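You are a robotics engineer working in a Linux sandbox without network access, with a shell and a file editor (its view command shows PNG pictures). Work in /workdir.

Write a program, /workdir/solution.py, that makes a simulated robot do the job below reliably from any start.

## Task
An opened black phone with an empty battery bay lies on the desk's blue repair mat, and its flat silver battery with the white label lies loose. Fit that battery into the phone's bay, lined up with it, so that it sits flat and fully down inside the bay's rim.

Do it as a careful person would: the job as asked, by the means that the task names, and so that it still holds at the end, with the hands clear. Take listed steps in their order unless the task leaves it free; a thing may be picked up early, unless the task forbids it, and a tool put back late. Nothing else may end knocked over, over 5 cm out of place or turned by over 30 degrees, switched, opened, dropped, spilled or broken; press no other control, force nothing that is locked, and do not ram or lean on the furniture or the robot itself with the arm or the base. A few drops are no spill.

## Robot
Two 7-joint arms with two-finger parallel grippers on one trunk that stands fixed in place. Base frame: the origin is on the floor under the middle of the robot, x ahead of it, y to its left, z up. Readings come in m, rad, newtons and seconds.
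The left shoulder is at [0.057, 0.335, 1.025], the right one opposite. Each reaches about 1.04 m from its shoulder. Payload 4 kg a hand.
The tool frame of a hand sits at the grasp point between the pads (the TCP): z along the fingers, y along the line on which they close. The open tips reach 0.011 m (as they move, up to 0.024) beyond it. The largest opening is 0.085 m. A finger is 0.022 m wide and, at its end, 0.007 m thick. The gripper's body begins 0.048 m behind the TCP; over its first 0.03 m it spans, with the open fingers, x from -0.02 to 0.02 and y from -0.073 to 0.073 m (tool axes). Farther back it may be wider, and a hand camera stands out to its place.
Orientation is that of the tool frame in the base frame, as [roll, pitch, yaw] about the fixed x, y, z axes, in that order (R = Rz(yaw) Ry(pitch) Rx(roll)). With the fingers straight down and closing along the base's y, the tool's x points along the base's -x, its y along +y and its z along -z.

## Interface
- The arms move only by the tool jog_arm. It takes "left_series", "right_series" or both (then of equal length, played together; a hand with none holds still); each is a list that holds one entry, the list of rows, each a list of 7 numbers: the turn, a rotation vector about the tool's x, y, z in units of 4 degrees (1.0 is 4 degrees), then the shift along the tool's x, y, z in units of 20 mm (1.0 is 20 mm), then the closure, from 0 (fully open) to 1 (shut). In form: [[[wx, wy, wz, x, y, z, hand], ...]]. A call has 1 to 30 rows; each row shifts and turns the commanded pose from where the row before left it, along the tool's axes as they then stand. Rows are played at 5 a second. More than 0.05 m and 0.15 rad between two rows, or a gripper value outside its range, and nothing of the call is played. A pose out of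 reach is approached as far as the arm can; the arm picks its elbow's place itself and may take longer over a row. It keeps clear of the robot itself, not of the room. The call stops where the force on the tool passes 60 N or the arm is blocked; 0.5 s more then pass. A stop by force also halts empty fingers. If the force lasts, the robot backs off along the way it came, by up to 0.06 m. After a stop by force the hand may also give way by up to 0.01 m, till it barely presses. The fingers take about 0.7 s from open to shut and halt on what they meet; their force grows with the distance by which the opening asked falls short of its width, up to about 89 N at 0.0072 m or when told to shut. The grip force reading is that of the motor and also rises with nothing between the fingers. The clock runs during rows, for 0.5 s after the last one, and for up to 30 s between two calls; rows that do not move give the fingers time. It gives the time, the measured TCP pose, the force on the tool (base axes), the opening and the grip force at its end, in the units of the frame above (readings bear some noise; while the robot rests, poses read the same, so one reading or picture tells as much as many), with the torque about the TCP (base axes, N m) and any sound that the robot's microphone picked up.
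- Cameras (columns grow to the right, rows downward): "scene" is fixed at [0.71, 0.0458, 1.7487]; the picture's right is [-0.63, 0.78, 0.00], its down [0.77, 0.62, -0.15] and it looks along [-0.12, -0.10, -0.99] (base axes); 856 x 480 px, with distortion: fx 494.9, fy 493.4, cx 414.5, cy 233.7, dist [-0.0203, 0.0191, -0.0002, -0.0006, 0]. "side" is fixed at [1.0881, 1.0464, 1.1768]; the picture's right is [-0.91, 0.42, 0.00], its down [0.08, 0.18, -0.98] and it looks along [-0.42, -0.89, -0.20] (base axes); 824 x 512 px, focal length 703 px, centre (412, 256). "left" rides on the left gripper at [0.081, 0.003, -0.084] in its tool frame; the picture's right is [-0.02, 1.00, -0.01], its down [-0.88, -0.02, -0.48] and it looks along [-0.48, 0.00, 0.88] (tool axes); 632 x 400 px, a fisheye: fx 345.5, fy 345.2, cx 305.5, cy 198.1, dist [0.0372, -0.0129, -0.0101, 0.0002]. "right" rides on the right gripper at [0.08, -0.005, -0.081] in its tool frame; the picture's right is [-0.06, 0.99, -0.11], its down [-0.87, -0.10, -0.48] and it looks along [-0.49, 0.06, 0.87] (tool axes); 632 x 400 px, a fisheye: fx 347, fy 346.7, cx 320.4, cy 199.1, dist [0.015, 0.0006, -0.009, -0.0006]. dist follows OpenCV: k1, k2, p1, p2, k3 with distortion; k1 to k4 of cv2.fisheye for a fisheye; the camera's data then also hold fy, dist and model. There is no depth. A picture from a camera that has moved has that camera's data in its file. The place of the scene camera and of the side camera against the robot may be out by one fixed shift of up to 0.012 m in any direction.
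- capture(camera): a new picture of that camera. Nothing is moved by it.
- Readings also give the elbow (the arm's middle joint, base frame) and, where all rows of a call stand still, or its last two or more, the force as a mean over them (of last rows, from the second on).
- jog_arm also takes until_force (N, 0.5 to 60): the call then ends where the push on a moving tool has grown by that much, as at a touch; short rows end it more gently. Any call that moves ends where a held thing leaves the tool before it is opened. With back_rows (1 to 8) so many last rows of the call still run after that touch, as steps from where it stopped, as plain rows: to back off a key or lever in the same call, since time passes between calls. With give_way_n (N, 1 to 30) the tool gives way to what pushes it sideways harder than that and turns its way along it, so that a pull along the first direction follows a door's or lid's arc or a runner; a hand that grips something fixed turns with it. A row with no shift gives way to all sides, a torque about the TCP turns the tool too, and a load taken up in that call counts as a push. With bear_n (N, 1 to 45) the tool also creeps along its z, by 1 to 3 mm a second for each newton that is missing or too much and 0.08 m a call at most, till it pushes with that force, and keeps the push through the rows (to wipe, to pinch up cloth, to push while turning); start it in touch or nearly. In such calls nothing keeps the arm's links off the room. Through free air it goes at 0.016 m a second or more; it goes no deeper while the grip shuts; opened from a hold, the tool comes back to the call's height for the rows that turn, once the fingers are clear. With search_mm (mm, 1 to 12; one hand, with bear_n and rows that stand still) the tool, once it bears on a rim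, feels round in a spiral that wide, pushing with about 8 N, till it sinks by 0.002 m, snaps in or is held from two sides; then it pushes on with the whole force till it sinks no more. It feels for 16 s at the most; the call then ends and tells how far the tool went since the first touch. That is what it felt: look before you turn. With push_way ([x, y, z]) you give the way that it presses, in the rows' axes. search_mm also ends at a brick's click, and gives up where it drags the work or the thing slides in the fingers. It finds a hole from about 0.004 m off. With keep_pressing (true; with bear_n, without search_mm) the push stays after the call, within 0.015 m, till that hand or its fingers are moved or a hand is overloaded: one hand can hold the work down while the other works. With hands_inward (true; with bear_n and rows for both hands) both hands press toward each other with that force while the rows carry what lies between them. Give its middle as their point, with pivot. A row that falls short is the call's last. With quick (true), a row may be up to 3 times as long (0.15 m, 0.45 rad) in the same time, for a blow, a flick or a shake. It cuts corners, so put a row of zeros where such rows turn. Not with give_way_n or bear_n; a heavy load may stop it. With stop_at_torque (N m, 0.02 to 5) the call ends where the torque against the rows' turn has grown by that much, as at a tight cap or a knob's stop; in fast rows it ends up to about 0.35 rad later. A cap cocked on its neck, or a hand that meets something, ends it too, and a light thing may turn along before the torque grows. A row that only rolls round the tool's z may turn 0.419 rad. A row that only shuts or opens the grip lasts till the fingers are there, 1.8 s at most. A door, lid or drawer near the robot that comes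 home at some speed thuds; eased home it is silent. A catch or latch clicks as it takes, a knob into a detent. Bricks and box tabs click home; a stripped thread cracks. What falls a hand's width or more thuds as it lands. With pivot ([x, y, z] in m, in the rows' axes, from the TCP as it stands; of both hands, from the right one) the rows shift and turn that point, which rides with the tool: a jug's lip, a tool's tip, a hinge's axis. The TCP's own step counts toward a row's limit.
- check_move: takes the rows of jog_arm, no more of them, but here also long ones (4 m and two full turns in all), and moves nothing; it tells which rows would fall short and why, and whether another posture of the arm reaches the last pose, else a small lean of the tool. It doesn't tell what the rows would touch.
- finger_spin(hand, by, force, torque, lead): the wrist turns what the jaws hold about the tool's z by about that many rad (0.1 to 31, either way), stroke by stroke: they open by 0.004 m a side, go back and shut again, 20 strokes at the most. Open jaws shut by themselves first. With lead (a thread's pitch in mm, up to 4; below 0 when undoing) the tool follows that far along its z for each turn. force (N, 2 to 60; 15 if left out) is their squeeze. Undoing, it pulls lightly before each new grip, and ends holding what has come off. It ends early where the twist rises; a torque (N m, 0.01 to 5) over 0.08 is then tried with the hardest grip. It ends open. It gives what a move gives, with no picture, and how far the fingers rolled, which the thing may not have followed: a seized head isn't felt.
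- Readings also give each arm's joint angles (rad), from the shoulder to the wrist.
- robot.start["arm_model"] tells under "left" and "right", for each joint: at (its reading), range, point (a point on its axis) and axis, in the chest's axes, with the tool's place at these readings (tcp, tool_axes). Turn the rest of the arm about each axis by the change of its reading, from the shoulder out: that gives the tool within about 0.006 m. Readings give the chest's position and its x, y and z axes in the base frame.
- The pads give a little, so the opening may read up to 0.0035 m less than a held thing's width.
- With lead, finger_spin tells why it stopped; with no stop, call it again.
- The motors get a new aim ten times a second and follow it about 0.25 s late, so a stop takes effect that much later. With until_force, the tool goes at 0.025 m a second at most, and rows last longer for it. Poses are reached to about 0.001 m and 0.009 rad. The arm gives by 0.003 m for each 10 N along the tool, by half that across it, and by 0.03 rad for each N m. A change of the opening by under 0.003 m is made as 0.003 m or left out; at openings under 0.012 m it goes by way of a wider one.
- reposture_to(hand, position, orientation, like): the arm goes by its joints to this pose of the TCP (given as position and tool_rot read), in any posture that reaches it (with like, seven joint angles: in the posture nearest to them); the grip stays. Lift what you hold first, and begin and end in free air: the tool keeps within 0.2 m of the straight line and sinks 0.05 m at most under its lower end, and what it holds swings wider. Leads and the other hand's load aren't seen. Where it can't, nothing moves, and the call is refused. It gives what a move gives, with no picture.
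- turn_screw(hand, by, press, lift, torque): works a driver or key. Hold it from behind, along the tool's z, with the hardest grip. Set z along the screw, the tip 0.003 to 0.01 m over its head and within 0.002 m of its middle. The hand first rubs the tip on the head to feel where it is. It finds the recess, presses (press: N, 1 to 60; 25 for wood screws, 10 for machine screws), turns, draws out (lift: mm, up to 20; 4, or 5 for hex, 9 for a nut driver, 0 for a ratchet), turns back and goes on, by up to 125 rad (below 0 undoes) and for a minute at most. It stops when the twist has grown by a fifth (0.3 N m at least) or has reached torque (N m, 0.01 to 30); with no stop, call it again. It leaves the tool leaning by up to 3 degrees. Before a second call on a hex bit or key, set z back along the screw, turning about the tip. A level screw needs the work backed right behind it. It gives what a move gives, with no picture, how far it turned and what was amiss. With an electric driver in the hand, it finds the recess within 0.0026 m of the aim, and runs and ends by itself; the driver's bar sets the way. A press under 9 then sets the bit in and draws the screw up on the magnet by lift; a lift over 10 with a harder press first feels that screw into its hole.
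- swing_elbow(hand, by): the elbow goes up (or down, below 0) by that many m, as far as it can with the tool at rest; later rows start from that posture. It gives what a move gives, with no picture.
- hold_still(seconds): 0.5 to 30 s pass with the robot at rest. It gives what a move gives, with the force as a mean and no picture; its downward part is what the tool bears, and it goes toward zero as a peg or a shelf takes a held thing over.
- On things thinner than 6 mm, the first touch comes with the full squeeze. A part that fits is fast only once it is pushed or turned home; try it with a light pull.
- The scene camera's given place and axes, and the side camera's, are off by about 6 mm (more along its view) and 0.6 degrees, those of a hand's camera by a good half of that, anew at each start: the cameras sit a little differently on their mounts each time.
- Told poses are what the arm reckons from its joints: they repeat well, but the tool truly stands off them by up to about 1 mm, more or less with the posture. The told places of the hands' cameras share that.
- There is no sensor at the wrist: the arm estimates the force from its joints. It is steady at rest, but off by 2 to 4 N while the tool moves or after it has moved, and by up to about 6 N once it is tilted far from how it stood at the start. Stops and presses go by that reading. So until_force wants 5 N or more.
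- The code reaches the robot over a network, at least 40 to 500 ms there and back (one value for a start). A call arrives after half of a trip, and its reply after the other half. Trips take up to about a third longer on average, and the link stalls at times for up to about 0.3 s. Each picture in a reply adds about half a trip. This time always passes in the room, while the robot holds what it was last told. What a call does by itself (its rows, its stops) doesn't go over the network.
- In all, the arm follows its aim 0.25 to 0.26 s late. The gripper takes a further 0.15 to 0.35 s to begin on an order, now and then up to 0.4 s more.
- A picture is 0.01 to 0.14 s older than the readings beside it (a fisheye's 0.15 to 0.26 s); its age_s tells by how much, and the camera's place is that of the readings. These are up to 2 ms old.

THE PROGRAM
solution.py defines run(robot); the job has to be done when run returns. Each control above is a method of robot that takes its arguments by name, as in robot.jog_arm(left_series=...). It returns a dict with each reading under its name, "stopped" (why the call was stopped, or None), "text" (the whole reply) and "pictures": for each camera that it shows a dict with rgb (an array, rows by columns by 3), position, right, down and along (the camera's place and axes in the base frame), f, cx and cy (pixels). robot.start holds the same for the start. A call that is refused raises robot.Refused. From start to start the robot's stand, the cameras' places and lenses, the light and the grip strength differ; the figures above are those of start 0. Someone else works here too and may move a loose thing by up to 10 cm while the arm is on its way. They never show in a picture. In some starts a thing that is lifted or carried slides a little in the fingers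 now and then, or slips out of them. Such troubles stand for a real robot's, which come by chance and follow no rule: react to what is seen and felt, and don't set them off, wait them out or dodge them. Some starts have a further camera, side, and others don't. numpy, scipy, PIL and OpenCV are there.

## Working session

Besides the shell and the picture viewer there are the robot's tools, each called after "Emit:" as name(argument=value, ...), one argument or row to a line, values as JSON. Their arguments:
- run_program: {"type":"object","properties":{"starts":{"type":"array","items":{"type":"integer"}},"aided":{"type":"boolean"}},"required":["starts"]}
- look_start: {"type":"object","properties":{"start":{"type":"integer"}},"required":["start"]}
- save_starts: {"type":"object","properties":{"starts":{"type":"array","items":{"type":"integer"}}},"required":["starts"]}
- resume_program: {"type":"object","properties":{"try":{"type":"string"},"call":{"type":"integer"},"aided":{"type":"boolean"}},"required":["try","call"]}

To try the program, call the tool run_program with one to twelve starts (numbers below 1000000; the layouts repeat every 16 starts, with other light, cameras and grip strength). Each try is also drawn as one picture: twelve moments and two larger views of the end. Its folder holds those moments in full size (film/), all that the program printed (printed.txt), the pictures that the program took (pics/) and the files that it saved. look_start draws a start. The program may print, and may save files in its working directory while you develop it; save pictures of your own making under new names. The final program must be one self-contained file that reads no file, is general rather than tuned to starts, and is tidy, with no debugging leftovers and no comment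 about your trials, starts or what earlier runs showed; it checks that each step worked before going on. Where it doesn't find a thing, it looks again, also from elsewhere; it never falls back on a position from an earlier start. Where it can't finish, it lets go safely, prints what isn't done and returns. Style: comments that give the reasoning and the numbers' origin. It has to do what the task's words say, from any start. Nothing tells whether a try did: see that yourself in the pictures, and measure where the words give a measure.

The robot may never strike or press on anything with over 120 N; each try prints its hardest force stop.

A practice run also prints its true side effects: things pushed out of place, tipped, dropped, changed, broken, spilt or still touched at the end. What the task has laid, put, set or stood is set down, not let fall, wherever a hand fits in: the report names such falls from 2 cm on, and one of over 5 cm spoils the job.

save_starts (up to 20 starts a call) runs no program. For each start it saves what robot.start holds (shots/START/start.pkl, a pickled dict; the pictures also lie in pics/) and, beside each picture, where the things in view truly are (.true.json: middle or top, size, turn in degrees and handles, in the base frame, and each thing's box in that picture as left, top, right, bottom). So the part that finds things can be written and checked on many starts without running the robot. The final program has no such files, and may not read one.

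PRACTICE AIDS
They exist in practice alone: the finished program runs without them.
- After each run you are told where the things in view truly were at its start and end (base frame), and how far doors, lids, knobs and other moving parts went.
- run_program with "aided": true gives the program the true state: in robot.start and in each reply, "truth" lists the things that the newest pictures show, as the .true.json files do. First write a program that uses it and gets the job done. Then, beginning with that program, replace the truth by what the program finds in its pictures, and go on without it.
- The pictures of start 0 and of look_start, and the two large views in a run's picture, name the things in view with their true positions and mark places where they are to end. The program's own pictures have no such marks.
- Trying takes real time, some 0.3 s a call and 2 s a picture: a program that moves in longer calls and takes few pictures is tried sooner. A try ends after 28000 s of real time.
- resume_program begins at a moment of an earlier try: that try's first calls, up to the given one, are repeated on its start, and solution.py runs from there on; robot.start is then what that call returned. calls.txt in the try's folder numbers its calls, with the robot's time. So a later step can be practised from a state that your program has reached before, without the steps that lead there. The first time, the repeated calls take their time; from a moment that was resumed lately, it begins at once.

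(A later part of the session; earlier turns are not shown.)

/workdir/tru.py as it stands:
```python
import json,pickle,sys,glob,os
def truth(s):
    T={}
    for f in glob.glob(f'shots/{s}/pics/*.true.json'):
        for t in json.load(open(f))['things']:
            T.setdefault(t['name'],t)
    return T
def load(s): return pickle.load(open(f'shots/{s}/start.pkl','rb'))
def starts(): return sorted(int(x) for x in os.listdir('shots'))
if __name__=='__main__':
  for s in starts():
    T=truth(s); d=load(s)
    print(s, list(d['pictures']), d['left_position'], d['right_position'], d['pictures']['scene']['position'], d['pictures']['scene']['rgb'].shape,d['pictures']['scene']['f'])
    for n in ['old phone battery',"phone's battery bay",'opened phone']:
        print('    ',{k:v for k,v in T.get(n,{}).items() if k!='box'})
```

```bash
cd /workdir && cat mk.sh && wc -l src/* && cat src/b_arm.py
```

```text
#!/bin/sh
cd /workdir; cat src/a_vision.py src/b_arm.py src/c_job.py "$@" > solution.py; python3 -c "import ast;ast.parse(open('solution.py').read())"
  352 src/a_vision.py
  138 src/b_arm.py
  318 src/c_job.py
   16 src/x_exp.py
   21 src/y_drop.py
   43 src/z_debug.py
  888 total


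# ---------------------------------------------------------------- moving an arm

def hand_pose(place, lean, opening):
    """The tool pose that puts the fingertips' lowest corners to both sides of place.

    The fingers close along the place's y and lean toward its x by this angle from plumb, with
    the camera ahead, so that it sees the phone's main board beyond a battery that is held.
    """
    down = make_pose(rotvec=(np.pi, 0, 0)) @ make_pose(rotvec=(0, lean, 0))
    # The fingers swing on links, so their tips run on an arc: this one passes through the
    # gripper's 11 mm beyond the TCP when open and 24 mm when shut. They are 22 mm wide.
    beyond = np.sqrt(0.0571 ** 2 - (opening / 2 - 0.005) ** 2) - 0.032
    return levelled(place) @ down @ make_pose((0.011, 0, -beyond))


class Arm:
    """One arm, moved along straight lines to poses in the base frame."""

    FULL_OPENING = 0.085
    ROW_TURN, ROW_SHIFT = np.radians(4), 0.02   # the units of jog_arm
    MOVING_ROWS, STILL_ROWS = 28, 2             # of its 30 rows, two let the arm come to rest
    GRID, GRID_TURN = 1 * MM, 0.009             # how finely poses are reached
    # Of the 1.04 m reach, 0.31 m lie beyond the wrist; 1 cm of the rest is kept in hand.
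    HAND_LENGTH, WRIST_REACH = 0.31, 0.72
    # From 25 degrees of lean the camera is about over what is held; beyond 50 the box on the
    # back of the hand comes near the desk.
    LEANS = np.radians(np.arange(25, 51))
    # The force reading is off by up to 4 N in motion, so 6 N is the lightest sure touch.
    TOUCH = 6

    def __init__(self, robot, side):
        self.robot, self.side = robot, side
        sideways = 0.335 if side == "left" else -0.335
        self.shoulder = np.add(robot.start["chest position"], (0.057, sideways, 0))
        self.read(robot.start)
        self.home = self.pose
        self.asked_opening = self.FULL_OPENING

    def read(self, reply):
        turn = Rotation.from_euler("xyz", reply[f"{self.side}_tool_rot"])
        self.pose = make_pose(reply[f"{self.side}_position"], turn.as_rotvec())
        self.opening = reply[f"{self.side}_width"]
        self.last_joint = reply[f"{self.side}_joint angles"][-1]

    def stretch(self, place, lean):
        """How far the wrist must be from the shoulder to work at this place."""
        wrist = transform(hand_pose(place, lean, self.FULL_OPENING), (0, 0, -self.HAND_LENGTH))
        return np.linalg.norm(wrist - self.shoulder)

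    def lean_for(self, *places):
        """The least lean that reaches all these places, or else the most there is."""
        return next((lean for lean in self.LEANS
                     if all(self.stretch(place, lean) < self.WRIST_REACH for place in places)),
                    self.LEANS[-1])

    def is_at(self, target):
        left = relative(self.pose, target)
        return (np.linalg.norm(left[:3, 3]) < 3 * self.GRID
                and np.linalg.norm(rotvec_of(left)) < 3 * self.GRID_TURN)

    def play(self, steps, **options):
        """Plays steps (turn and shift in tool axes). Gives why it stopped early, or None."""
        closure = float(np.clip(1 - self.asked_opening / self.FULL_OPENING, 0, 1))
        units = np.repeat([self.ROW_TURN, self.ROW_SHIFT], 3)
        rows = [[*map(float, step / units), closure]
                for step in np.vstack([steps, np.zeros((self.STILL_ROWS, 6))])]
        reply = self.robot.jog_arm(**{f"{self.side}_series": [rows]}, **options)
        self.read(reply)
        return reply["stopped"]

    def glide(self, target, step=0.02, **options):
        """Goes straight toward target, by about step a row. Gives why it stopped, or None.

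        It is always one call: a stop by force counts from the call's beginning, so a touch
        that fell between two calls would be missed.
        """
        way = relative(self.pose, target)
        shift, turn = way[:3, 3], rotvec_of(way)
        count = int(max(np.linalg.norm(shift) / step, np.linalg.norm(turn) / 0.1)) + 1
        count = min(count, self.MOVING_ROWS)
        # Each row is taken along the tool's axes as the rows before have turned them.
        shifts = Rotation.from_rotvec(np.outer(np.arange(count), -turn / count)).apply(shift)
        return self.play([np.append(turn, row) / count for row in shifts], **options)

    def move(self, target, step=0.02):
        """Goes to target through what should be free air, and checks that it got there."""
        for _ in range(2):
            if not self.is_at(target):
                stopped = self.glide(target, step)
                if stopped:
                    raise Setback(f"the arm {stopped}")
        if not self.is_at(target):
            raise Setback("the arm does not reach its place")

    def settle(self, target):
        """Takes out a small error in position and heading.

        The arm comes to rest on a grid, so only whole steps of that are asked for, and only
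        where they clearly help: anything else makes it hop to and fro.
        """
        for _ in range(2):
            error = np.append((target[:3, 3] - self.pose[:3, 3]) / self.GRID,
                              heading_of(target @ np.linalg.inv(self.pose)) / self.GRID_TURN)
            steps = np.where(np.abs(error) > 0.55, np.round(error), 0)
            if not steps.any():
                return
            turned = self.pose @ make_pose(rotvec=steps[3] * self.GRID_TURN * self.pose[2, :3])
            self.glide(shifted(turned, steps[:3] * self.GRID), step=4 * MM)

    def feel_down(self, depth, force=TOUCH):
        """Feels for something up to this far below, in short rows. Tells if it touched."""
        depth += force * 1.5 * MM   # arm and fingers give this much before the stop comes
        return bool(self.glide(shifted(self.pose, -depth * UP), step=MM, until_force=force))

    def rise(self, height):
        self.glide(shifted(self.pose, height * UP), step=0.01)

    def set_opening(self, opening):
        self.asked_opening = opening
        self.play(np.zeros((2, 6)))   # the gripper takes up to 0.75 s to begin

    def face(self, place):
        """Rolls the hand on the spot until its camera side points along the place's x.

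        The last joint has a single turn of travel, so the short way round may run into its
        stop. The way is taken that leaves it nearer its middle once the arm has swung over.
        """
        model = self.robot.start["arm_model"][self.side]
        sense = np.sign(np.dot(model["axis"][-1], model["tool_axes"][2]))
        here, there = (np.arctan2(*(pose[:3, 3] - self.shoulder)[1::-1])
                       for pose in (self.pose, place))
        roll = heading_of(self.pose) - heading_of(place)   # the tool's z points down
        roll = min(roll + 2 * np.pi * np.arange(-1, 2),
                   key=lambda way: abs(self.last_joint + sense * (way + there - here)))
        count = int(abs(roll) / 0.3) + 1   # a row of pure roll may turn 0.419 rad
        self.play(np.tile([0, 0, roll / count, 0, 0, 0], (count, 1)))
```

```bash
cd /workdir && cat src/c_job.py
```

```text
# ---------------------------------------------------------------- the job

class Job:
    """What is known of the phone and the battery, and the steps that bring them together."""

    ROUNDS = 14   # three do when all goes well; each slip or miss takes one more
    # Heights of the fingertips for looking. The high one takes in 0.1 m all round a part; the
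    # low one still clears a battery on top of the phone if the camera is 10 mm out.
    HIGH_LOOK, LOW_LOOK = 0.12, 0.03
    # How far a part may seem tilted (rad): the phone only by the camera's own error, the
    # battery also because it may lie on something or have turned in the fingers.
    PHONE_TILT, BATTERY_TILT = 0.01, 0.1

    def __init__(self, robot):
        self.robot = robot
        self.arms = [Arm(robot, "left"), Arm(robot, "right")]
        self.arm = self.scale = self.phone = self.battery = None
        self.sized = False        # whether the scale has been measured from close by
        self.felt_mat = False     # whether the next figure has been found by touch
        self.camera_drop = 0.0    # how much too high the hand camera sees things
        self.taken_at = None      # while the battery is held: the tool pose it was gripped in

    @property
    def width(self):
        return BATTERY_SIZE[1] * self.scale

    @property
    def straddle(self):
        """The opening round the battery: 8 mm a side is twice the camera's usual worst error."""
        return min(self.width + 16 * MM, Arm.FULL_OPENING - MM)

    @property
    def holding(self):
        """The pads give, so a held battery may read up to 3.5 mm narrow."""
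        return self.taken_at is not None and abs(self.arm.opening - self.width) < 3.5 * MM

    # ------------------------------------------------------------ looking

    def picture(self, camera):
        return View(self.robot.capture(camera=camera)["pictures"][camera])

    def view(self):
        view = self.picture(self.arm.side)
        view.position = view.position - self.camera_drop * UP
        return view

    def survey(self):
        """Finds both parts from afar, clearing the view if need be: (scale, phone, battery)."""
        for cleared in (False, True):
            for arm in self.arms if cleared else []:
                # Up and toward its own shoulder is away from the desk, whatever lies there.
                back = arm.home[:3, 3] + (arm.shoulder - arm.home[:3, 3]) * (0.25, 0.25, 0)
                arm.glide(shifted(arm.pose, back + 0.1 * UP - arm.pose[:3, 3]))
            for camera in ("scene", "left", "right"):
                found = self.picture(camera).survey()
                if found is not None:
                    return found
        raise GiveUp("no camera shows both the phone and the battery")

    def sight_battery(self, view):
        found = view.find(BATTERY, self.scale, self.battery, self.BATTERY_TILT)
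        if found is not None:
            self.battery = found
        return found

    def sight_phone(self, view):
        if apart(self.battery, self.phone) < 1.3 * BATTERY_SIZE[0]:   # it hides some of the phone
            self.sight_battery(view)
        cover = battery_corners(self.battery, self.scale, BATTERY_SIZE[2] * self.scale, MM)
        found = view.find(PHONE, self.scale, self.phone, self.PHONE_TILT, cover)
        if found is not None:
            self.phone = found
        return found

    def look_from(self, place, height):
        """A picture with the empty fingers over a place, this high above the mat."""
        place = shifted(place, (self.phone[2, 3] - place[2, 3]) * UP)
        self.arm.asked_opening = self.straddle
        self.arm.move(hand_pose(shifted(place, height * UP), self.arm.lean_for(place), self.width))
        return self.view()

    def inspect(self, sight, place, name):
        """Measures a part from right above, following it if it was moved. Gives the picture."""
        for _ in range(4):
            for height in (self.LOW_LOOK, self.HIGH_LOOK, 2 * self.HIGH_LOOK):
                view = self.look_from(place, height)
                found = sight(view)
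                if found is not None:
                    break
            else:
                # The far cameras tell the places, but the mat's height is known better.
                self.phone, self.battery = [shifted(pose, (self.phone[2, 3] - pose[2, 3]) * UP)
                                            for pose in self.survey()[1:]]
                self.look_from(self.phone, self.HIGH_LOOK)
                raise Setback(f"the {name} was out of the hand camera's sight")
            if height == self.LOW_LOOK and apart(found, place) < 25 * MM:
                return view
            place = found
        raise Setback(f"the {name} does not stay in its place")

    def measure_scale(self):
        """Finds the parts' true size from how the phone grows as the camera comes down."""
        high = self.look_from(self.phone, self.HIGH_LOOK)
        if self.sight_phone(high) is None:
            self.scale, self.phone, self.battery = self.survey()
            raise Setback("the phone was out of the hand camera's sight")
        far = high.position[2] - self.phone[2, 3]
        low = self.inspect(self.sight_phone, self.phone, "phone")
        near = low.position[2] - self.phone[2, 3]
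        factor = (high.position[2] - low.position[2]) / (far - near)
        self.scale *= factor
        self.phone = low.rescaled(self.phone, factor)
        self.battery = shifted(self.battery, (self.phone[2, 3] - self.battery[2, 3]) * UP)
        self.sized = True

    def take_stock(self):
        """Measures both parts afresh; in one picture if the battery is on the bay."""
        if not self.sized:
            self.measure_scale()
        else:
            view = self.inspect(self.sight_phone, self.phone, "phone")
            if self.on_bay() and self.sight_battery(view) is not None:
                return
        self.inspect(self.sight_battery, self.battery, "battery")

    # ------------------------------------------------------------ judging

    def corners(self):
        """The corners of the battery's underside in the phone's frame, at nominal size."""
        return battery_corners(relative(self.phone, self.battery), self.scale) / self.scale

    def misfit(self):
        """The share of the bay's clearance that the worst corner uses up; over 1 won't fit."""
        size = BATTERY_SIZE[:2]
        return np.max((2 * np.abs(self.corners()[:, :2]) - size) / (BAY_SIZE - size))

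    def seated(self):
        """Every corner is in the bay (to the picture's 1 mm) and nearer its floor than its rim."""
        return self.misfit() < 2 and self.corners()[:, 2].max() < (BAY_FLOOR + BAY_RIM) / 2

    def on_bay(self):
        """The battery's middle is over the bay."""
        return np.all(np.abs(self.corners()[:, :2].mean(axis=0)) < BAY_SIZE / 2)

    def lined_up(self):
        """Where the battery would be if it were slid and turned, as it is, over the bay."""
        offset = relative(self.phone, self.battery)
        astray = shifted(levelled(offset), -offset[2, 3] * UP)
        return self.phone @ relative(astray, offset)

    # ------------------------------------------------------------ handling

    def pick_up(self):
        """Pinches the battery across its middle, as deep as what lies beside it allows."""
        arm = self.arm
        lean = arm.lean_for(self.battery, self.phone)
        doubt = 13 * MM   # the camera may be this far out in height
        arm.move(hand_pose(shifted(self.battery, doubt * UP), lean, arm.opening), step=5 * MM)
        touched = arm.feel_down(2 * doubt)

        expected = self.battery
        if self.sight_battery(self.view()) is None or apart(self.battery, expected) > 4 * MM:
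            raise Setback("the battery moved as the fingers came down")
        tips = arm.pose[2, 3] - hand_pose(self.battery, lean, arm.opening)[2, 3]
        if not self.felt_mat:
            if not touched:
                raise Setback("the mat was not felt beside the battery")
            # The tips stand on what the battery lies on, so any difference is the camera's.
            self.camera_drop -= tips
            self.phone, self.battery = shifted(self.phone, tips * UP), shifted(self.battery, tips * UP)
            self.felt_mat, tips = True, 0.0
        if tips > BATTERY_SIZE[2] * self.scale - 2 * MM:
            raise Setback("there is no room for the fingers beside the battery")

        # The tips come forward as they close; they are to end just off the ground.
        arm.settle(hand_pose(shifted(self.battery, max(tips + 0.7 * MM, 0) * UP), lean, self.width))
        arm.set_opening(self.width - 6 * MM)   # about 35 N: firm, yet far from the full squeeze
        self.taken_at = arm.pose
        if not self.holding:
            self.felt_mat = False   # a finger may have stood on the battery, not on the mat
            raise Setback("the fingers did not close on the battery")

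    def check_load(self):
        """Sees how the battery now sits in the fingers. Gives the picture."""
        view = self.view()
        if not self.holding or self.sight_battery(view) is None:
            raise Setback("the battery has slipped")
        return view

    @contextmanager
    def load_following(self):
        """Keeps the battery's pose up with the hand's, however the moves inside end."""
        in_hand = relative(self.arm.pose, self.battery)
        try:
            yield lambda place: place @ np.linalg.inv(in_hand)
        finally:
            self.battery = self.arm.pose @ in_hand

    def straightened(self, place):
        """Made parallel to the phone, unless within the 2.5 degrees a picture may be out by."""
        offset = relative(self.phone, place)
        return self.phone @ levelled(offset) if tilt_of(offset) > np.radians(2.5) else place

    def carry(self):
        """Takes the battery over the bay, no higher than it takes to clear the phone's wall."""
        height = self.phone[2, 3] + PHONE_WALL * self.scale + 6 * MM
        with self.load_following() as hand_for:
            lifted = shifted(self.battery, (height - self.battery[2, 3]) * UP)
            self.arm.move(hand_for(self.straightened(lifted)), step=5 * MM)
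        self.check_load()
        with self.load_following() as hand_for:
            over = self.straightened(self.lined_up())
            self.arm.move(hand_for(shifted(over, (height - over[2, 3]) * UP)), step=12 * MM)

    def check_line(self):
        if self.sight_phone(self.check_load()) is None:
            raise Setback("the phone is not to be seen under the battery")

    def insert(self):
        """Lowers the battery until the fingertips meet the phone's wall, and lets it in."""
        arm = self.arm
        self.check_line()
        with self.load_following() as hand_for:
            target = hand_for(self.straightened(self.lined_up()))
            arm.move(target, step=8 * MM)
            arm.settle(target)
            arm.feel_down(self.battery[2, 3] - self.phone[2, 3])
            # Fingers that shift or open while they bear on the wall would drag the phone along.
            arm.settle(shifted(arm.pose, 1.2 * MM * UP))
        # A step of the arm is nearly the whole clearance, so dead centre may not be on offer.
        for allowed in np.linspace(0.5, 1, 6):
            self.check_line()
            if self.misfit() < allowed:
                return self.let_go()
            with self.load_following() as hand_for:
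                arm.settle(hand_for(self.lined_up()))
        raise Setback("the battery would not line up with the bay")

    def let_go(self):
        if self.taken_at is not None:
            self.arm.set_opening(self.straddle)
            # It now lies somewhere between the mat and the top of the phone's wall.
            height = self.phone[2, 3] + PHONE_WALL * self.scale / 2
            self.battery = shifted(self.battery, (height - self.battery[2, 3]) * UP)
            self.taken_at = None
        self.arm.rise(15 * MM)

    def press(self, force):
        """Sets both fingertips on the middle of the battery."""
        arm = self.arm
        arm.asked_opening = self.width / 2
        top = shifted(self.battery, BATTERY_SIZE[2] * self.scale * UP)
        arm.move(hand_pose(shifted(top, 6 * MM * UP), arm.lean_for(top), arm.asked_opening), 3 * MM)
        if not arm.feel_down(12 * MM, force):
            raise Setback("the battery was not felt under the fingertips")

    def slide_home(self):
        """Slides a battery that lies askew on the bay into it, under the fingertips."""
        self.press(Arm.TOUCH)
        with self.load_following() as hand_for:
            down = [float(part) for part in -self.arm.pose[2, :3]]
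            self.arm.glide(hand_for(self.lined_up()), step=MM, bear_n=Arm.TOUCH, push_way=down)
        self.arm.rise(15 * MM)

    def free_hand(self):
        """What the hand still holds is set down where it was taken from."""
        arm = self.arm
        if self.holding:
            above = max(arm.pose[2, 3] - self.taken_at[2, 3], 15 * MM)
            with self.load_following():
                arm.rise(self.taken_at[2, 3] + above - arm.pose[2, 3])
                arm.glide(shifted(self.taken_at, above * UP), step=12 * MM)
                arm.feel_down(above)
        self.let_go()

    def work(self):
        """Looks, does the step that is due, and so on until a look shows the job done."""
        self.scale, self.phone, self.battery = self.survey()
        self.arm = min(self.arms, key=lambda arm: max(
            arm.stretch(place, Arm.LEANS[-1]) for place in (self.phone, self.battery)))
        self.arm.face(self.phone)
        pressed = False
        for _ in range(self.ROUNDS):
            try:
                self.take_stock()
                if self.seated() and pressed:
                    return
                pressed = False
                if self.seated():
                    self.press(8)   # a thumb's push, to be sure that it is fully down
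                    self.arm.rise(15 * MM)
                    pressed = True
                elif self.on_bay():
                    self.slide_home()
                else:
                    self.pick_up()
                    self.carry()
                    self.insert()
            except (Setback, self.robot.Refused) as setback:
                print(f"Looking again, as {setback}.")
                self.free_hand()
        raise GiveUp("it would not go in after many attempts")

    def withdraw(self):
        if self.arm is not None:
            self.arm.rise(self.HIGH_LOOK - self.LOW_LOOK)


def run(robot):
    job = Job(robot)
    try:
        job.work()
        print("The battery sits flat and fully down in the phone's bay.")
    except (GiveUp, robot.Refused) as reason:
        print(f"Not done: the battery is not fitted into the phone's bay, as {reason}.")
    job.withdraw()
```

```bash
cd /workdir && cat src/a_vision.py; cat src/z_debug.py src/y_drop.py; cat tr.py kin.py
```

```text
"""Fit the loose battery into the bay of the opened phone.

The battery is pinched by its long sides, carried low to the phone, lined up by the hand
camera and let into the bay from the height of the rim, since no finger fits in beside it.
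The bay is only 1.1 mm a side wider than the battery, while a camera sits some 3 mm off its
told place. So battery and phone are measured in one and the same picture, where that error
cancels, and heights are tied to the fingertips by touch.
"""
from collections import namedtuple
from contextlib import contextmanager

import cv2
import numpy as np
from scipy.spatial.transform import Rotation

MM = 0.001
UP = np.array([0.0, 0.0, 1.0])


class GiveUp(Exception):
    """The job cannot be finished; the text says why."""


class Setback(Exception):
    """A step did not work, but a fresh look and another attempt may mend it."""


# ---------------------------------------------------------------- poses (4 x 4 matrices)

def make_pose(position=(0, 0, 0), rotvec=(0, 0, 0)):
    pose = np.eye(4)
    pose[:3, :3] = Rotation.from_rotvec(rotvec).as_matrix()
    pose[:3, 3] = position
    return pose


def rotvec_of(pose):
    return Rotation.from_matrix(pose[:3, :3]).as_rotvec()


def heading_of(pose):
    return np.arctan2(pose[1, 0], pose[0, 0])


def tilt_of(pose):
    return np.arccos(min(1.0, pose[2, 2]))


def relative(frame, pose):
    return np.linalg.inv(frame) @ pose


def shifted(pose, shift):
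    return make_pose(shift) @ pose


def levelled(pose):
    return make_pose(pose[:3, 3], heading_of(pose) * UP)


def transform(pose, points):
    return np.asarray(points) @ pose[:3, :3].T + pose[:3, 3]


def apart(a, b):
    """Level distance between two poses."""
    return np.linalg.norm(a[:2, 3] - b[:2, 3])


# ---------------------------------------------------------------- what the parts look like

# Measures are those of the parts at their nominal size, taken from rectified close-ups; the
# real size is found at run time as one factor, "scale". Both frames have z = 0 on the
# underside. The phone's origin is under the middle of the bay with x toward the main board;
# the battery's is under its middle with x toward the plug, which belongs next to that board.
BATTERY_SIZE = np.array([90.0, 63.0, 5.5]) * MM
BAY_SIZE = np.array([93.0, 65.3]) * MM
BAY_FLOOR = 2.6 * MM
BAY_RIM = 7.6 * MM
PHONE_WALL = 10.0 * MM
# The desk grows with the parts, so its nominal height gives a first guess of the scale.
NOMINAL_DESK = 0.783

BLUE, BLACK, GREY, DARK = (0, 160, 215), (35, 35, 35), (160, 160, 160), (70, 70, 70)
ORANGE, GREEN, COPPER, WHITE = (225, 150, 70), (30, 80, 40), (225, 165, 120), (220, 220, 220)

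# A level rectangle (x from, x to, y from, y to, in mm) at height z, of one colour on another.
# "sides" names its crisp edges: x, y for the low ones and X, Y for the high ones.
Patch = namedtuple("Patch", "box z colour ground sides", defaults=["xXyY"])

PHONE_PATCHES = [
    Patch((-71, 93, -37.5, 37.5), 7.6, BLACK, BLUE, ""),           # body
    Patch((50, 91, -34, 34), 6.0, GREEN, BLACK, ""),               # main board
    Patch((-44.6, 44.6, -30.45, 30.45), 2.6, GREY, BLACK),         # floor of the bay
    Patch((-35.3, 35.3, 11.7, 22.65), 2.6, DARK, GREY),            # two strips on it
    Patch((-35.3, 35.3, -22.65, -11.7), 2.6, DARK, GREY),
    Patch((-44.0, 44.0, -7.6, 1.5), 2.6, ORANGE, GREY, "yY"),      # ribbon cable
    Patch((55.0, 69.5, 6.2, 27.8), 7.0, COPPER, GREEN, "xXY"),     # shield, in two halves
    Patch((56.5, 73.9, -30.4, 4.7), 7.0, COPPER, GREEN, "xXy"),
    *(Patch(box, 6.1, WHITE, GREEN) for box in [                   # sockets on the board
        (58.6, 66.4, 29.5, 33.5), (70.7, 80.5, 28.5, 32.3), (85.9, 90.2, -9.6, -1.1),
        (75.7, 82.4, -28.2, -24.3), (50.8, 53.9, 15.1, 23.4), (49.8, 53.9, 5.6, 12.7),
        (50.1, 54.8, -29.1, -22.7)]),
    *(Patch((*span, 34.7, 36.35), 7.6, WHITE, BLACK) for span in [  # contacts along the rim
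        (-52.8, -48.6), (-32.5, -30.1), (-13.7, -10.7), (0.3, 3.7), (21.6, 26.0),
        (35.7, 39.0), (53.0, 57.1), (70.7, 74.9)]),
    *(Patch((*span, -36.3, -34.7), 7.6, WHITE, BLACK, "xXy") for span in [
        (-33.2, -30.4), (-15.2, -11.5), (1.6, 5.2), (18.6, 22.2), (34.0, 38.4),
        (55.0, 58.0), (73.2, 76.1)]),
]

BATTERY_PATCHES = [
    Patch((-45, 45, -31.5, 31.5), 5.5, BLACK, BLUE, ""),           # body: shadows blur its edge
    Patch((-41.3, 34.3, -29.15, 29.15), 5.5, WHITE, BLACK),        # label
    Patch((35.2, 39.6, 14.3, 24.0), 6.0, WHITE, BLACK, "yY"),      # plug
    Patch((39.6, 44.9, 15.5, 22.7), 5.8, ORANGE, BLACK, "yY"),     # its lead
    Patch((38.7, 42.8, -26.1, 8.1), 5.6, GREY, BLACK),             # bar beside the plug
]


class Model:
    """A part as points on its edges, to measure it, and as a small picture, to search for it."""

    CELL = 2.5   # mm between edge points, and per pixel of the search picture
    MARGIN = 4   # mm of mat shown round the part in the search picture

    def __init__(self, patches, min_support, min_points):
        self.min_support, self.min_points = min_support, min_points
        points, normals, contrasts = [], [], []
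        for (x0, x1, y0, y1), z, colour, ground, sides in patches:
            edges = {"x": ((x0, y0), (x0, y1), (-1, 0)), "X": ((x1, y0), (x1, y1), (1, 0)),
                     "y": ((x0, y0), (x1, y0), (0, -1)), "Y": ((x0, y1), (x1, y1), (0, 1))}
            contrast = np.subtract(colour, ground)
            for start, end, normal in (np.array(edges[side]) for side in sides):
                count = max(1, int(np.linalg.norm(end - start) / self.CELL))
                for share in (np.arange(count) + 0.5) / count:
                    points.append([*(start + share * (end - start)), z])
                    normals.append([*normal, 0])
                    contrasts.append(contrast / np.linalg.norm(contrast))
        self.points = np.array(points) * MM
        self.normals = np.array(normals)
        self.contrasts = np.array(contrasts)

        x0, x1, y0, y1 = patches[0].box
        self.middle = np.array([x0 + x1, y0 + y1, 0]) / 2 * MM
        size = [round((length + 2 * self.MARGIN) / self.CELL) for length in (x1 - x0, y1 - y0)]
        # Painted five times finer and then shrunk, so that thin patches keep their share.
        x, y = np.meshgrid(*(middle / MM + (np.arange(5 * n) - (5 * n - 1) / 2) * self.CELL / 5
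                             for middle, n in zip(self.middle, size)))
        canvas = np.full((*x.shape, 3), BLUE, np.float32)
        for patch in patches:
            x0, x1, y0, y1 = patch.box
            canvas[(x0 < x) & (x < x1) & (y0 < y) & (y < y1)] = patch.colour
        self.template = cv2.resize(canvas, size, interpolation=cv2.INTER_AREA)


# A part counts as found when enough of its edge points are in sight and enough of these, its
# "support", lie on edges of the picture. Of the phone, the main board (about 100 points) must
# do, and its small edges blur. The battery is little more than a rectangle, which other things
# may pass for, so nearly all of it has to match.
PHONE = Model(PHONE_PATCHES, min_support=0.72, min_points=70)
BATTERY = Model(BATTERY_PATCHES, min_support=0.92, min_points=85)


def battery_corners(pose, scale, height=0.0, margin=0.0):
    half_x, half_y = BATTERY_SIZE[:2] * scale / 2 + margin
    return transform(pose, [(half_x, half_y, height), (-half_x, half_y, height),
                            (-half_x, -half_y, height), (half_x, -half_y, height)])


# ---------------------------------------------------------------- finding them in a picture

class View:
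    """One picture with its camera."""

    def __init__(self, picture):
        self.camera = picture
        self.position = np.asarray(picture["position"], float)
        self.axes = np.array([picture["right"], picture["down"], picture["along"]], float)
        self.image = cv2.GaussianBlur(np.asarray(picture["rgb"], np.float32), (0, 0), 0.7)

    def project(self, points):
        """Pixels of base-frame points, by OpenCV's two lens models."""
        x, y, z = np.moveaxis((points - self.position) @ self.axes.T, -1, 0)
        z = np.maximum(z, 0.2 * np.hypot(x, y))   # what lies behind lands outside the picture
        k = self.camera.get("dist", np.zeros(5))
        if self.camera.get("model") == "fisheye":
            radius = np.hypot(x, y) + 1e-12
            angle = np.arctan2(radius, z)
            gain = angle * np.polyval([k[3], k[2], k[1], k[0], 1], angle ** 2) / radius
            u, v = gain * x, gain * y
        else:
            x, y = x / z, y / z
            r2 = x * x + y * y
            gain = np.polyval([k[4], k[1], k[0], 1], np.minimum(r2, 1.5))
            u = gain * x + 2 * k[2] * x * y + k[3] * (r2 + 2 * x * x)
            v = gain * y + 2 * k[3] * x * y + k[2] * (r2 + 2 * y * y)
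        fx = self.camera["f"]
        return np.stack([self.camera["cx"] + fx * u,
                         self.camera["cy"] + self.camera.get("fy", fx) * v], -1)

    def shows(self, pixels):
        rows, columns = self.image.shape[:2]
        return np.all((pixels > 3) & (pixels < (columns - 4, rows - 4)), axis=-1)

    def sample(self, pixels):
        return cv2.remap(self.image, pixels.astype(np.float32), None, cv2.INTER_CUBIC,
                         borderValue=DARK)

    def mat_middle(self, height):
        """Middle of the blue area, taken to lie at this height; None if little blue shows."""
        x, y = np.meshgrid(np.arange(0.1, 1.4, 0.01), np.arange(-1.2, 1.2, 0.01))
        points = np.stack([x, y, np.full_like(x, height)], -1)
        red, green, blue = np.moveaxis(self.sample(self.project(points)), -1, 0)
        mat = (blue > 70) & (red < 0.45 * blue) & (green < 1.02 * blue)
        return np.median(points[mat], axis=0) if mat.sum() > 50 else None

    def candidates(self, model, scale, centre, radius):
        """The level poses round centre where the picture is most like the part, best first.

        The picture is redrawn as from straight above and matched at every 6 degrees.
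        """
        cell = model.CELL * MM * scale
        half = round(radius / cell)
        span = (np.arange(4 * half + 2) - 2 * half - 0.5) * cell / 2
        x, y = np.meshgrid(span, span)
        plan = self.sample(self.project(centre + np.stack([x, y, np.zeros_like(x)], -1)))
        plan = cv2.resize(plan, None, fx=0.5, fy=0.5, interpolation=cv2.INTER_AREA)
        to_middle = (np.array(model.template.shape[1::-1]) - 1) / 2 - half
        found = []
        for degrees in range(0, 360, 6):
            turned = cv2.warpAffine(plan, cv2.getRotationMatrix2D((half, half), degrees, 1),
                                    plan.shape[:2], borderValue=DARK)
            likeness = cv2.matchTemplate(turned, model.template, cv2.TM_CCOEFF_NORMED)
            _, score, _, corner = cv2.minMaxLoc(likeness)
            origin = np.append((corner + to_middle) * cell, 0) - model.middle * scale
            origin[2] = -model.points[:, 2].mean() * scale
            found.append((score, make_pose(centre, np.radians(degrees) * UP) @ make_pose(origin)))
        return sorted(found, key=lambda entry: -entry[0])

    def edges_near(self, model, scale, pose, reach):
        """For each edge point, the best matching colour step within reach pixels across it.

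        Gives its pixel, the outward direction there and whether it is a real step.
        """
        def pixels(step):
            return self.project(transform(pose, model.points * scale + 0.1 * MM * step))

        expected = pixels(0)
        outward = (pixels(np.cross(UP, model.normals)) - expected)[:, ::-1] * (-1, 1)
        outward /= np.linalg.norm(outward, axis=1, keepdims=True) + 1e-12
        offsets = np.arange(-reach - 1, reach + 1.25, 0.5)
        colours = self.sample(expected[:, None] + offsets[:, None] * outward[:, None])
        profile = np.einsum("ijk,ik->ij", colours, model.contrasts)
        slope = profile[:, :-2] - profile[:, 2:]
        best = slope[:, 1:-1].argmax(axis=1) + 1
        before, peak, after = (slope[np.arange(len(best)), best + i] for i in (-1, 0, 1))
        # Grain gives slopes of a few grey levels a pixel; the faintest true edge gives over 10.
        real = (peak > 6) & (peak >= before) & (peak >= after)
        vertex = np.clip((before - after) / np.minimum(before - 2 * peak + after, -1e-6), -1, 1)
        return expected + (offsets[best + 1] + vertex / 4)[:, None] * outward, outward, real

    def fit(self, model, scale, pose, tilt_doubt, cover=None):
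        """Draws a rough pose onto the picture's edges. Gives its support and the pose.

        tilt_doubt (rad) says how far the part may be tilted from the rough pose, and cover
        is the outline in space of something that hides a piece of it.
        """
        points, rough_up = model.points * scale, pose[:3, 2]
        pixels = self.project(transform(pose, points))
        in_sight = self.shows(pixels)
        if cover is not None:
            in_sight &= ~self.behind(cover, transform(pose, points))
        if in_sight.sum() < model.min_points:
            return 0.0, pose
        # The first search spans 4 mm, which takes in the coarse match's error.
        widest = max(3, 4 * MM * self.camera["f"] / np.linalg.norm(pose[:3, 3] - self.position))
        for reach in np.geomspace(widest, 2, 5).round():
            seen, outward, real = self.edges_near(model, scale, pose, reach)

            def misfit(change):
                moved = pose @ make_pose(change[:3], change[3:])
                across = np.sum((self.project(transform(moved, points)) - seen) * outward, axis=1)
                return np.append(across, (moved[:3, 2] - rough_up) / tilt_doubt)

            for _ in range(3):   # Gauss-Newton, with Cauchy weights against wrong edges
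                residual = misfit(np.zeros(6))
                slopes = np.array([(misfit(step) - residual) / 1e-6 for step in 1e-6 * np.eye(6)])
                weights = (real & in_sight) / (1 + (4 * residual[:-3] / reach) ** 2)
                weighted = slopes * np.append(weights, np.ones(3))
                damping = np.diag([1e4] * 3 + [1e2] * 3)   # steps of about 1 cm and 0.1 rad
                change = -np.linalg.solve(weighted @ slopes.T + damping, weighted @ residual)
                pose = pose @ make_pose(change[:3], change[3:])
        on_edge = real & in_sight & (np.abs(misfit(np.zeros(6))[:-3]) < 1)
        return on_edge.sum() / in_sight.sum(), pose

    def behind(self, outline, points):
        """Which points the camera sees through a convex outline."""
        rays = outline - self.position
        sides = (points - self.position) @ np.cross(rays, np.roll(rays, 1, axis=0)).T
        return np.all(sides > 0, axis=1) | np.all(sides < 0, axis=1)

    def best_fit(self, model, scale, rough_poses, tilt_doubt, cover=None):
        """The best supported of the poses fitted from these, or None if none is the part."""
        support, pose = max((self.fit(model, scale, rough, tilt_doubt, cover)
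                             for rough in rough_poses), key=lambda entry: entry[0])
        if support > 0.4:   # a half-caught part comes right from this better start
            support, pose = self.fit(model, scale, pose, tilt_doubt, cover)
        return pose if support >= model.min_support else None

    def search(self, model, scale, centre, radius, tilt_doubt, cover=None):
        """The pose of a part that lies anywhere within radius of centre, or None."""
        rough_poses = [pose for _, pose in self.candidates(model, scale, centre, radius)[:8]]
        return self.best_fit(model, scale, rough_poses, tilt_doubt, cover)

    def find(self, model, scale, expected, tilt_doubt, cover=None):
        """Looks for a part where it is expected, then next to there, then all round."""
        beside = [expected @ make_pose((x * MM, y * MM, 0))
                  for x in range(-12, 13, 6) for y in (-6, 0, 6)]
        for rough_poses in ([expected], beside):
            pose = self.best_fit(model, scale, rough_poses, tilt_doubt, cover)
            if pose is not None:
                return pose
        # 0.25 m takes in a whole phone that someone has moved by 0.1 m.
        top = expected[:3, 3] + model.points[:, 2].mean() * scale * UP
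        return self.search(model, scale, top, 0.25, tilt_doubt, cover)

    def survey(self):
        """Finds both parts knowing neither size nor height: (scale, phone, battery) or None."""
        level = 0.003   # from afar a tilt cannot be told, so the parts are taken to lie flat
        fits = []
        for scale in np.linspace(0.92, 1.08, 5):   # the workplace's size varies by 8 percent
            centre = self.mat_middle(NOMINAL_DESK * scale)
            if centre is not None:
                fits += [(*self.fit(PHONE, scale, rough, level), scale)
                         for _, rough in self.candidates(PHONE, scale, centre, 0.33)[:3]]
        support, phone, scale = max(fits, key=lambda entry: entry[0], default=(0, None, None))
        if support < PHONE.min_support:
            return None
        # Slide along the line of sight to where the phone's size suits the desk's height.
        suited = self.position[2] / (NOMINAL_DESK + (self.position[2] - phone[2, 3]) / scale)
        phone = self.rescaled(phone, suited / scale)
        battery = self.search(BATTERY, suited, phone[:3, 3] + BATTERY_SIZE[2] * UP, 0.36, level)
        if battery is None:
            return None
        # Both lie on one mat, and the larger part tells its height better.
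        depths = [self.position[2] - pose[2, 3] for pose in (phone, battery)]
        return suited, phone, self.rescaled(battery, depths[0] / depths[1])

    def rescaled(self, pose, factor):
        """The pose at which a part larger by this factor looks the same."""
        return shifted(pose, (factor - 1) * (pose[:3, 3] - self.position))


# DEBUG
import pickle as _pk, time as _tm, traceback as _tb
np.set_printoptions(suppress=True, precision=2, linewidth=200)
_T = []; _PICS = []; _ST = {'t': 0, 'd': 0}
def _log(*a): _T.append('%6.1f ' % _ST['t'] + '  ' * _ST['d'] + ' '.join(str(x) for x in a))
def _f(M): return None if M is None else np.r_[M[:3, 3] * 1e3, np.degrees(Rotation.from_matrix(M[:3, :3]).as_euler('xyz'))]
def _wrap(cls, name, after=None):
    o = getattr(cls, name)
    def g(s, *a, **k):
        if after is None: _log('>', name); _ST['d'] += 1
        try: r = o(s, *a, **k)
        except Exception as e:
            if after is None: _log('!!', name, repr(e)[:300])
            raise
        finally:
            if after is None: _ST['d'] -= 1
        if after: after(s, r, *a, **k)
        return r
    setattr(cls, name, g)
for _n in 'take_stock survey pick_up carry insert let_go press free_hand slide_home'.split():
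    if hasattr(Job, _n): _wrap(Job, _n)
def _rd(s, r, reply):
    _ST['t'] = reply['time_s']; _ST['n'] = _ST.get('n', -2) + 1
    _log('#%d' % _ST['n'], s.side, _f(s.pose), 'w %.1f' % (s.opening * 1e3), 'g', reply[s.side + '_grip_force'], 'F', reply[s.side + '_ft_force'], 'q', np.round(reply[s.side + '_joint angles'], 1)[3:], (reply.get('stopped') or '')[:150])
    for l in reply.get('text', '').split('\n'):
        if 'sound' in l.lower() or 'heard' in l.lower(): _log('SOUND', l[:200])
_wrap(Arm, 'read', _rd)
def _fit(s, r, *a, **k): _ST['sup'] = r[0]; _ST['fits'] = _ST.get('fits', 0) + 1
_wrap(View, 'fit', _fit)
def _vi(s, r, pic): _ST['n'] += 1; _PICS.append(pic); _log('#%d' % _ST['n'], 'PIC', len(_PICS) - 1)
_wrap(View, '__init__', _vi)
def _sb(s, r, v): _log('battery', _f(r), 'sup %.2f' % _ST['sup'], 'fits', _ST.pop('fits', 0), 'in hand', None if r is None else _f(relative(s.arm.pose, r)), 'k %.3f drop %.1f' % (s.scale, s.camera_drop * 1e3))
def _sp(s, r, v): _log('phone', _f(r), 'sup %.2f' % _ST['sup'], 'fits', _ST.pop('fits', 0), 'rel', _f(relative(s.phone, s.battery)), 'misfit %.2f hi %.1f' % (s.misfit(), s.corners()[:,2].max() * 1e3)); _ST['job'] = s
_wrap(Job, 'sight_battery', _sb); _wrap(Job, 'sight_phone', _sp)
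_run = run
def run(robot):
    try: _run(robot)
    finally:
        open('trace.txt', 'w').write('\n'.join(_T) + '\n'); _pk.dump(_PICS, open('pics.pkl', 'wb'))
        s = _ST.get('job')
        if s: print('rel', _f(relative(s.phone, s.battery)), 'k %.3f drop %.1f' % (s.scale, s.camera_drop * 1e3), [l.split()[-1] for l in _T if l.split()[-1] in ('pick_up','insert','slide_home')])


# TEST: misplace the battery once
_carry = Job.carry; _once = []
def _bad_carry(s):
    if _once: return _carry(s)
    _once.append(1)
    g = np.random.default_rng(int(abs(s.robot.start['pictures']['scene']['position'][0]) * 1e6))
    cases = CASES
    x, y, a, h = cases[int(g.integers(len(cases)))](g)
    print('DROP', np.round([x, y, a, h], 1))
    lined = Job.lined_up
    Job.lined_up = lambda j: lined(j) @ make_pose((x * MM, y * MM, 0), np.radians(a) * UP)
    try: _carry(s)
    finally: Job.lined_up = lined
    s.arm.rise(-h * MM)
    s.arm.set_opening(s.straddle)
    raise Setback('test')
def _path(g, lo, hi):
    x = g.uniform(lo, hi); return x, -0.236 * x + g.uniform(-2, 2), g.uniform(-4, 4), 0
CASES = [lambda g: (g.uniform(-3, 3), g.choice([-1, 1]) * g.uniform(1.8, 3.5), g.uniform(-2, 2), 5), lambda g: _path(g, 5, 25), lambda g: _path(g, 25, 46), lambda g: _path(g, 46, 75)]
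import sys,re
# compact trace: python3 tr.py dir t0 t1
d=sys.argv[1]; t0=float(sys.argv[2]) if len(sys.argv)>2 else 0; t1=float(sys.argv[3]) if len(sys.argv)>3 else 1e9
import glob
f=sorted(glob.glob(f'runs/*{d}/trace.txt'))[-1]
for l in open(f):
    try: t=float(l[:6])
    except: continue
    if not t0<=t<=t1 or 'PIC' in l and len(sys.argv)<5: continue
    l=re.sub(r' q \[.*?\]','',l); l=re.sub(r' F \[.*?, .*?, (.*?)\]',r' Fz \1',l); l=re.sub(r'(\.\d)\d(?=[ \]])(?! fits| hi| drop)',r'\1',l); l=re.sub(r' +',' ',l).replace('[ ','[').replace(' right ','').replace(' left [','[')
    l=re.sub(r' k \d.*','',l); l=re.sub(r'stopped in row (\d+) \(.*?\):',r'STOP\1',l)
    print(l.rstrip()[:135])
import numpy as np
from scipy.spatial.transform import Rotation as Ro
from scipy.optimize import least_squares
from tru import *
def fk(m,q,chest):
    R=np.eye(3); t=np.zeros(3); pts=[]
    for i in range(7):
        p=np.array(m['point'][i]); a=np.array(m['axis'][i])
        pts.append(R@p+t+chest)
        Q=Ro.from_rotvec(a/np.linalg.norm(a)*(q[i]-m['at'][i])).as_matrix()
        t=t+R@(p-Q@p); R=R@Q
    return R@np.array(m['tcp'])+t+chest, R@np.array(m['tool_axes']).T, np.array(pts)
def tool(yaw,th):
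    u=np.array([np.cos(yaw),np.sin(yaw),0]); Z=np.array([0,0,1.])
    z=np.sin(th)*u-np.cos(th)*Z; x=np.cos(th)*u+np.sin(th)*Z
    return np.stack([x,np.cross(z,x),z],1)
if __name__=='__main__':
  for s in range(16):
    T=truth(s); d=load(s); b=T["phone's battery bay"]; a=T['old phone battery']; y=np.radians(b['yaw']+180)
    out=[]
    for h,sg in (('left',1),('right',-1)):
        sh=np.array([0.057,0.335*sg,1.025])
        for P in (a['centre'],b['top']):
            ok=[t for t in range(0,80) if np.linalg.norm(np.array(P)+tool(y,np.radians(t))@[0.011*(t>0),0,-0.328]-sh)<0.72]
            out.append(ok[0] if ok else None)
    h='left' if out[0]==0 else 'right'
    m=d['arm_model'][h]; R=tool(y,np.radians(40)); P=np.array(a['centre'])+R@[0.011,0,-0.018]
    q0=np.array(m['at']); q0[6]=0
    def f(q):
        p,Q,_=fk(m,q,np.array(d['chest position']))
        return np.r_[p-P,0.3*Ro.from_matrix(Q.T@R).as_rotvec(),1e-3*(q-q0)]
    r=least_squares(f,q0)
    print(s,out,h,np.round(m['at'],2),np.round(r.x,2),np.round(fk(m,r.x,np.array(d['chest position']))[2][3],2))
```

Emit:
save_starts(
  starts=[307,201,200,202,305,308,210,311],
)

```text
shots/307: start.pkl, pics/000_scene.true.json, pics/000_right.true.json, pics/000_left.true.json, pics/000_side.true.json
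shots/201: start.pkl, pics/000_scene.true.json, pics/000_right.true.json, pics/000_left.true.json, pics/000_side.true.json
shots/200: start.pkl, pics/000_scene.true.json, pics/000_right.true.json, pics/000_left.true.json, pics/000_side.true.json
shots/202: start.pkl, pics/000_scene.true.json, pics/000_right.true.json, pics/000_left.true.json, pics/000_side.true.json
shots/305: start.pkl, pics/000_scene.true.json, pics/000_right.true.json, pics/000_left.true.json, pics/000_side.true.json
shots/308: start.pkl, pics/000_scene.true.json, pics/000_right.true.json, pics/000_left.true.json, pics/000_side.true.json
shots/210: start.pkl, pics/000_scene.true.json, pics/000_right.true.json, pics/000_left.true.json, pics/000_side.true.json
shots/311: start.pkl, pics/000_scene.true.json, pics/000_right.true.json, pics/000_left.true.json, pics/000_side.true.json
```

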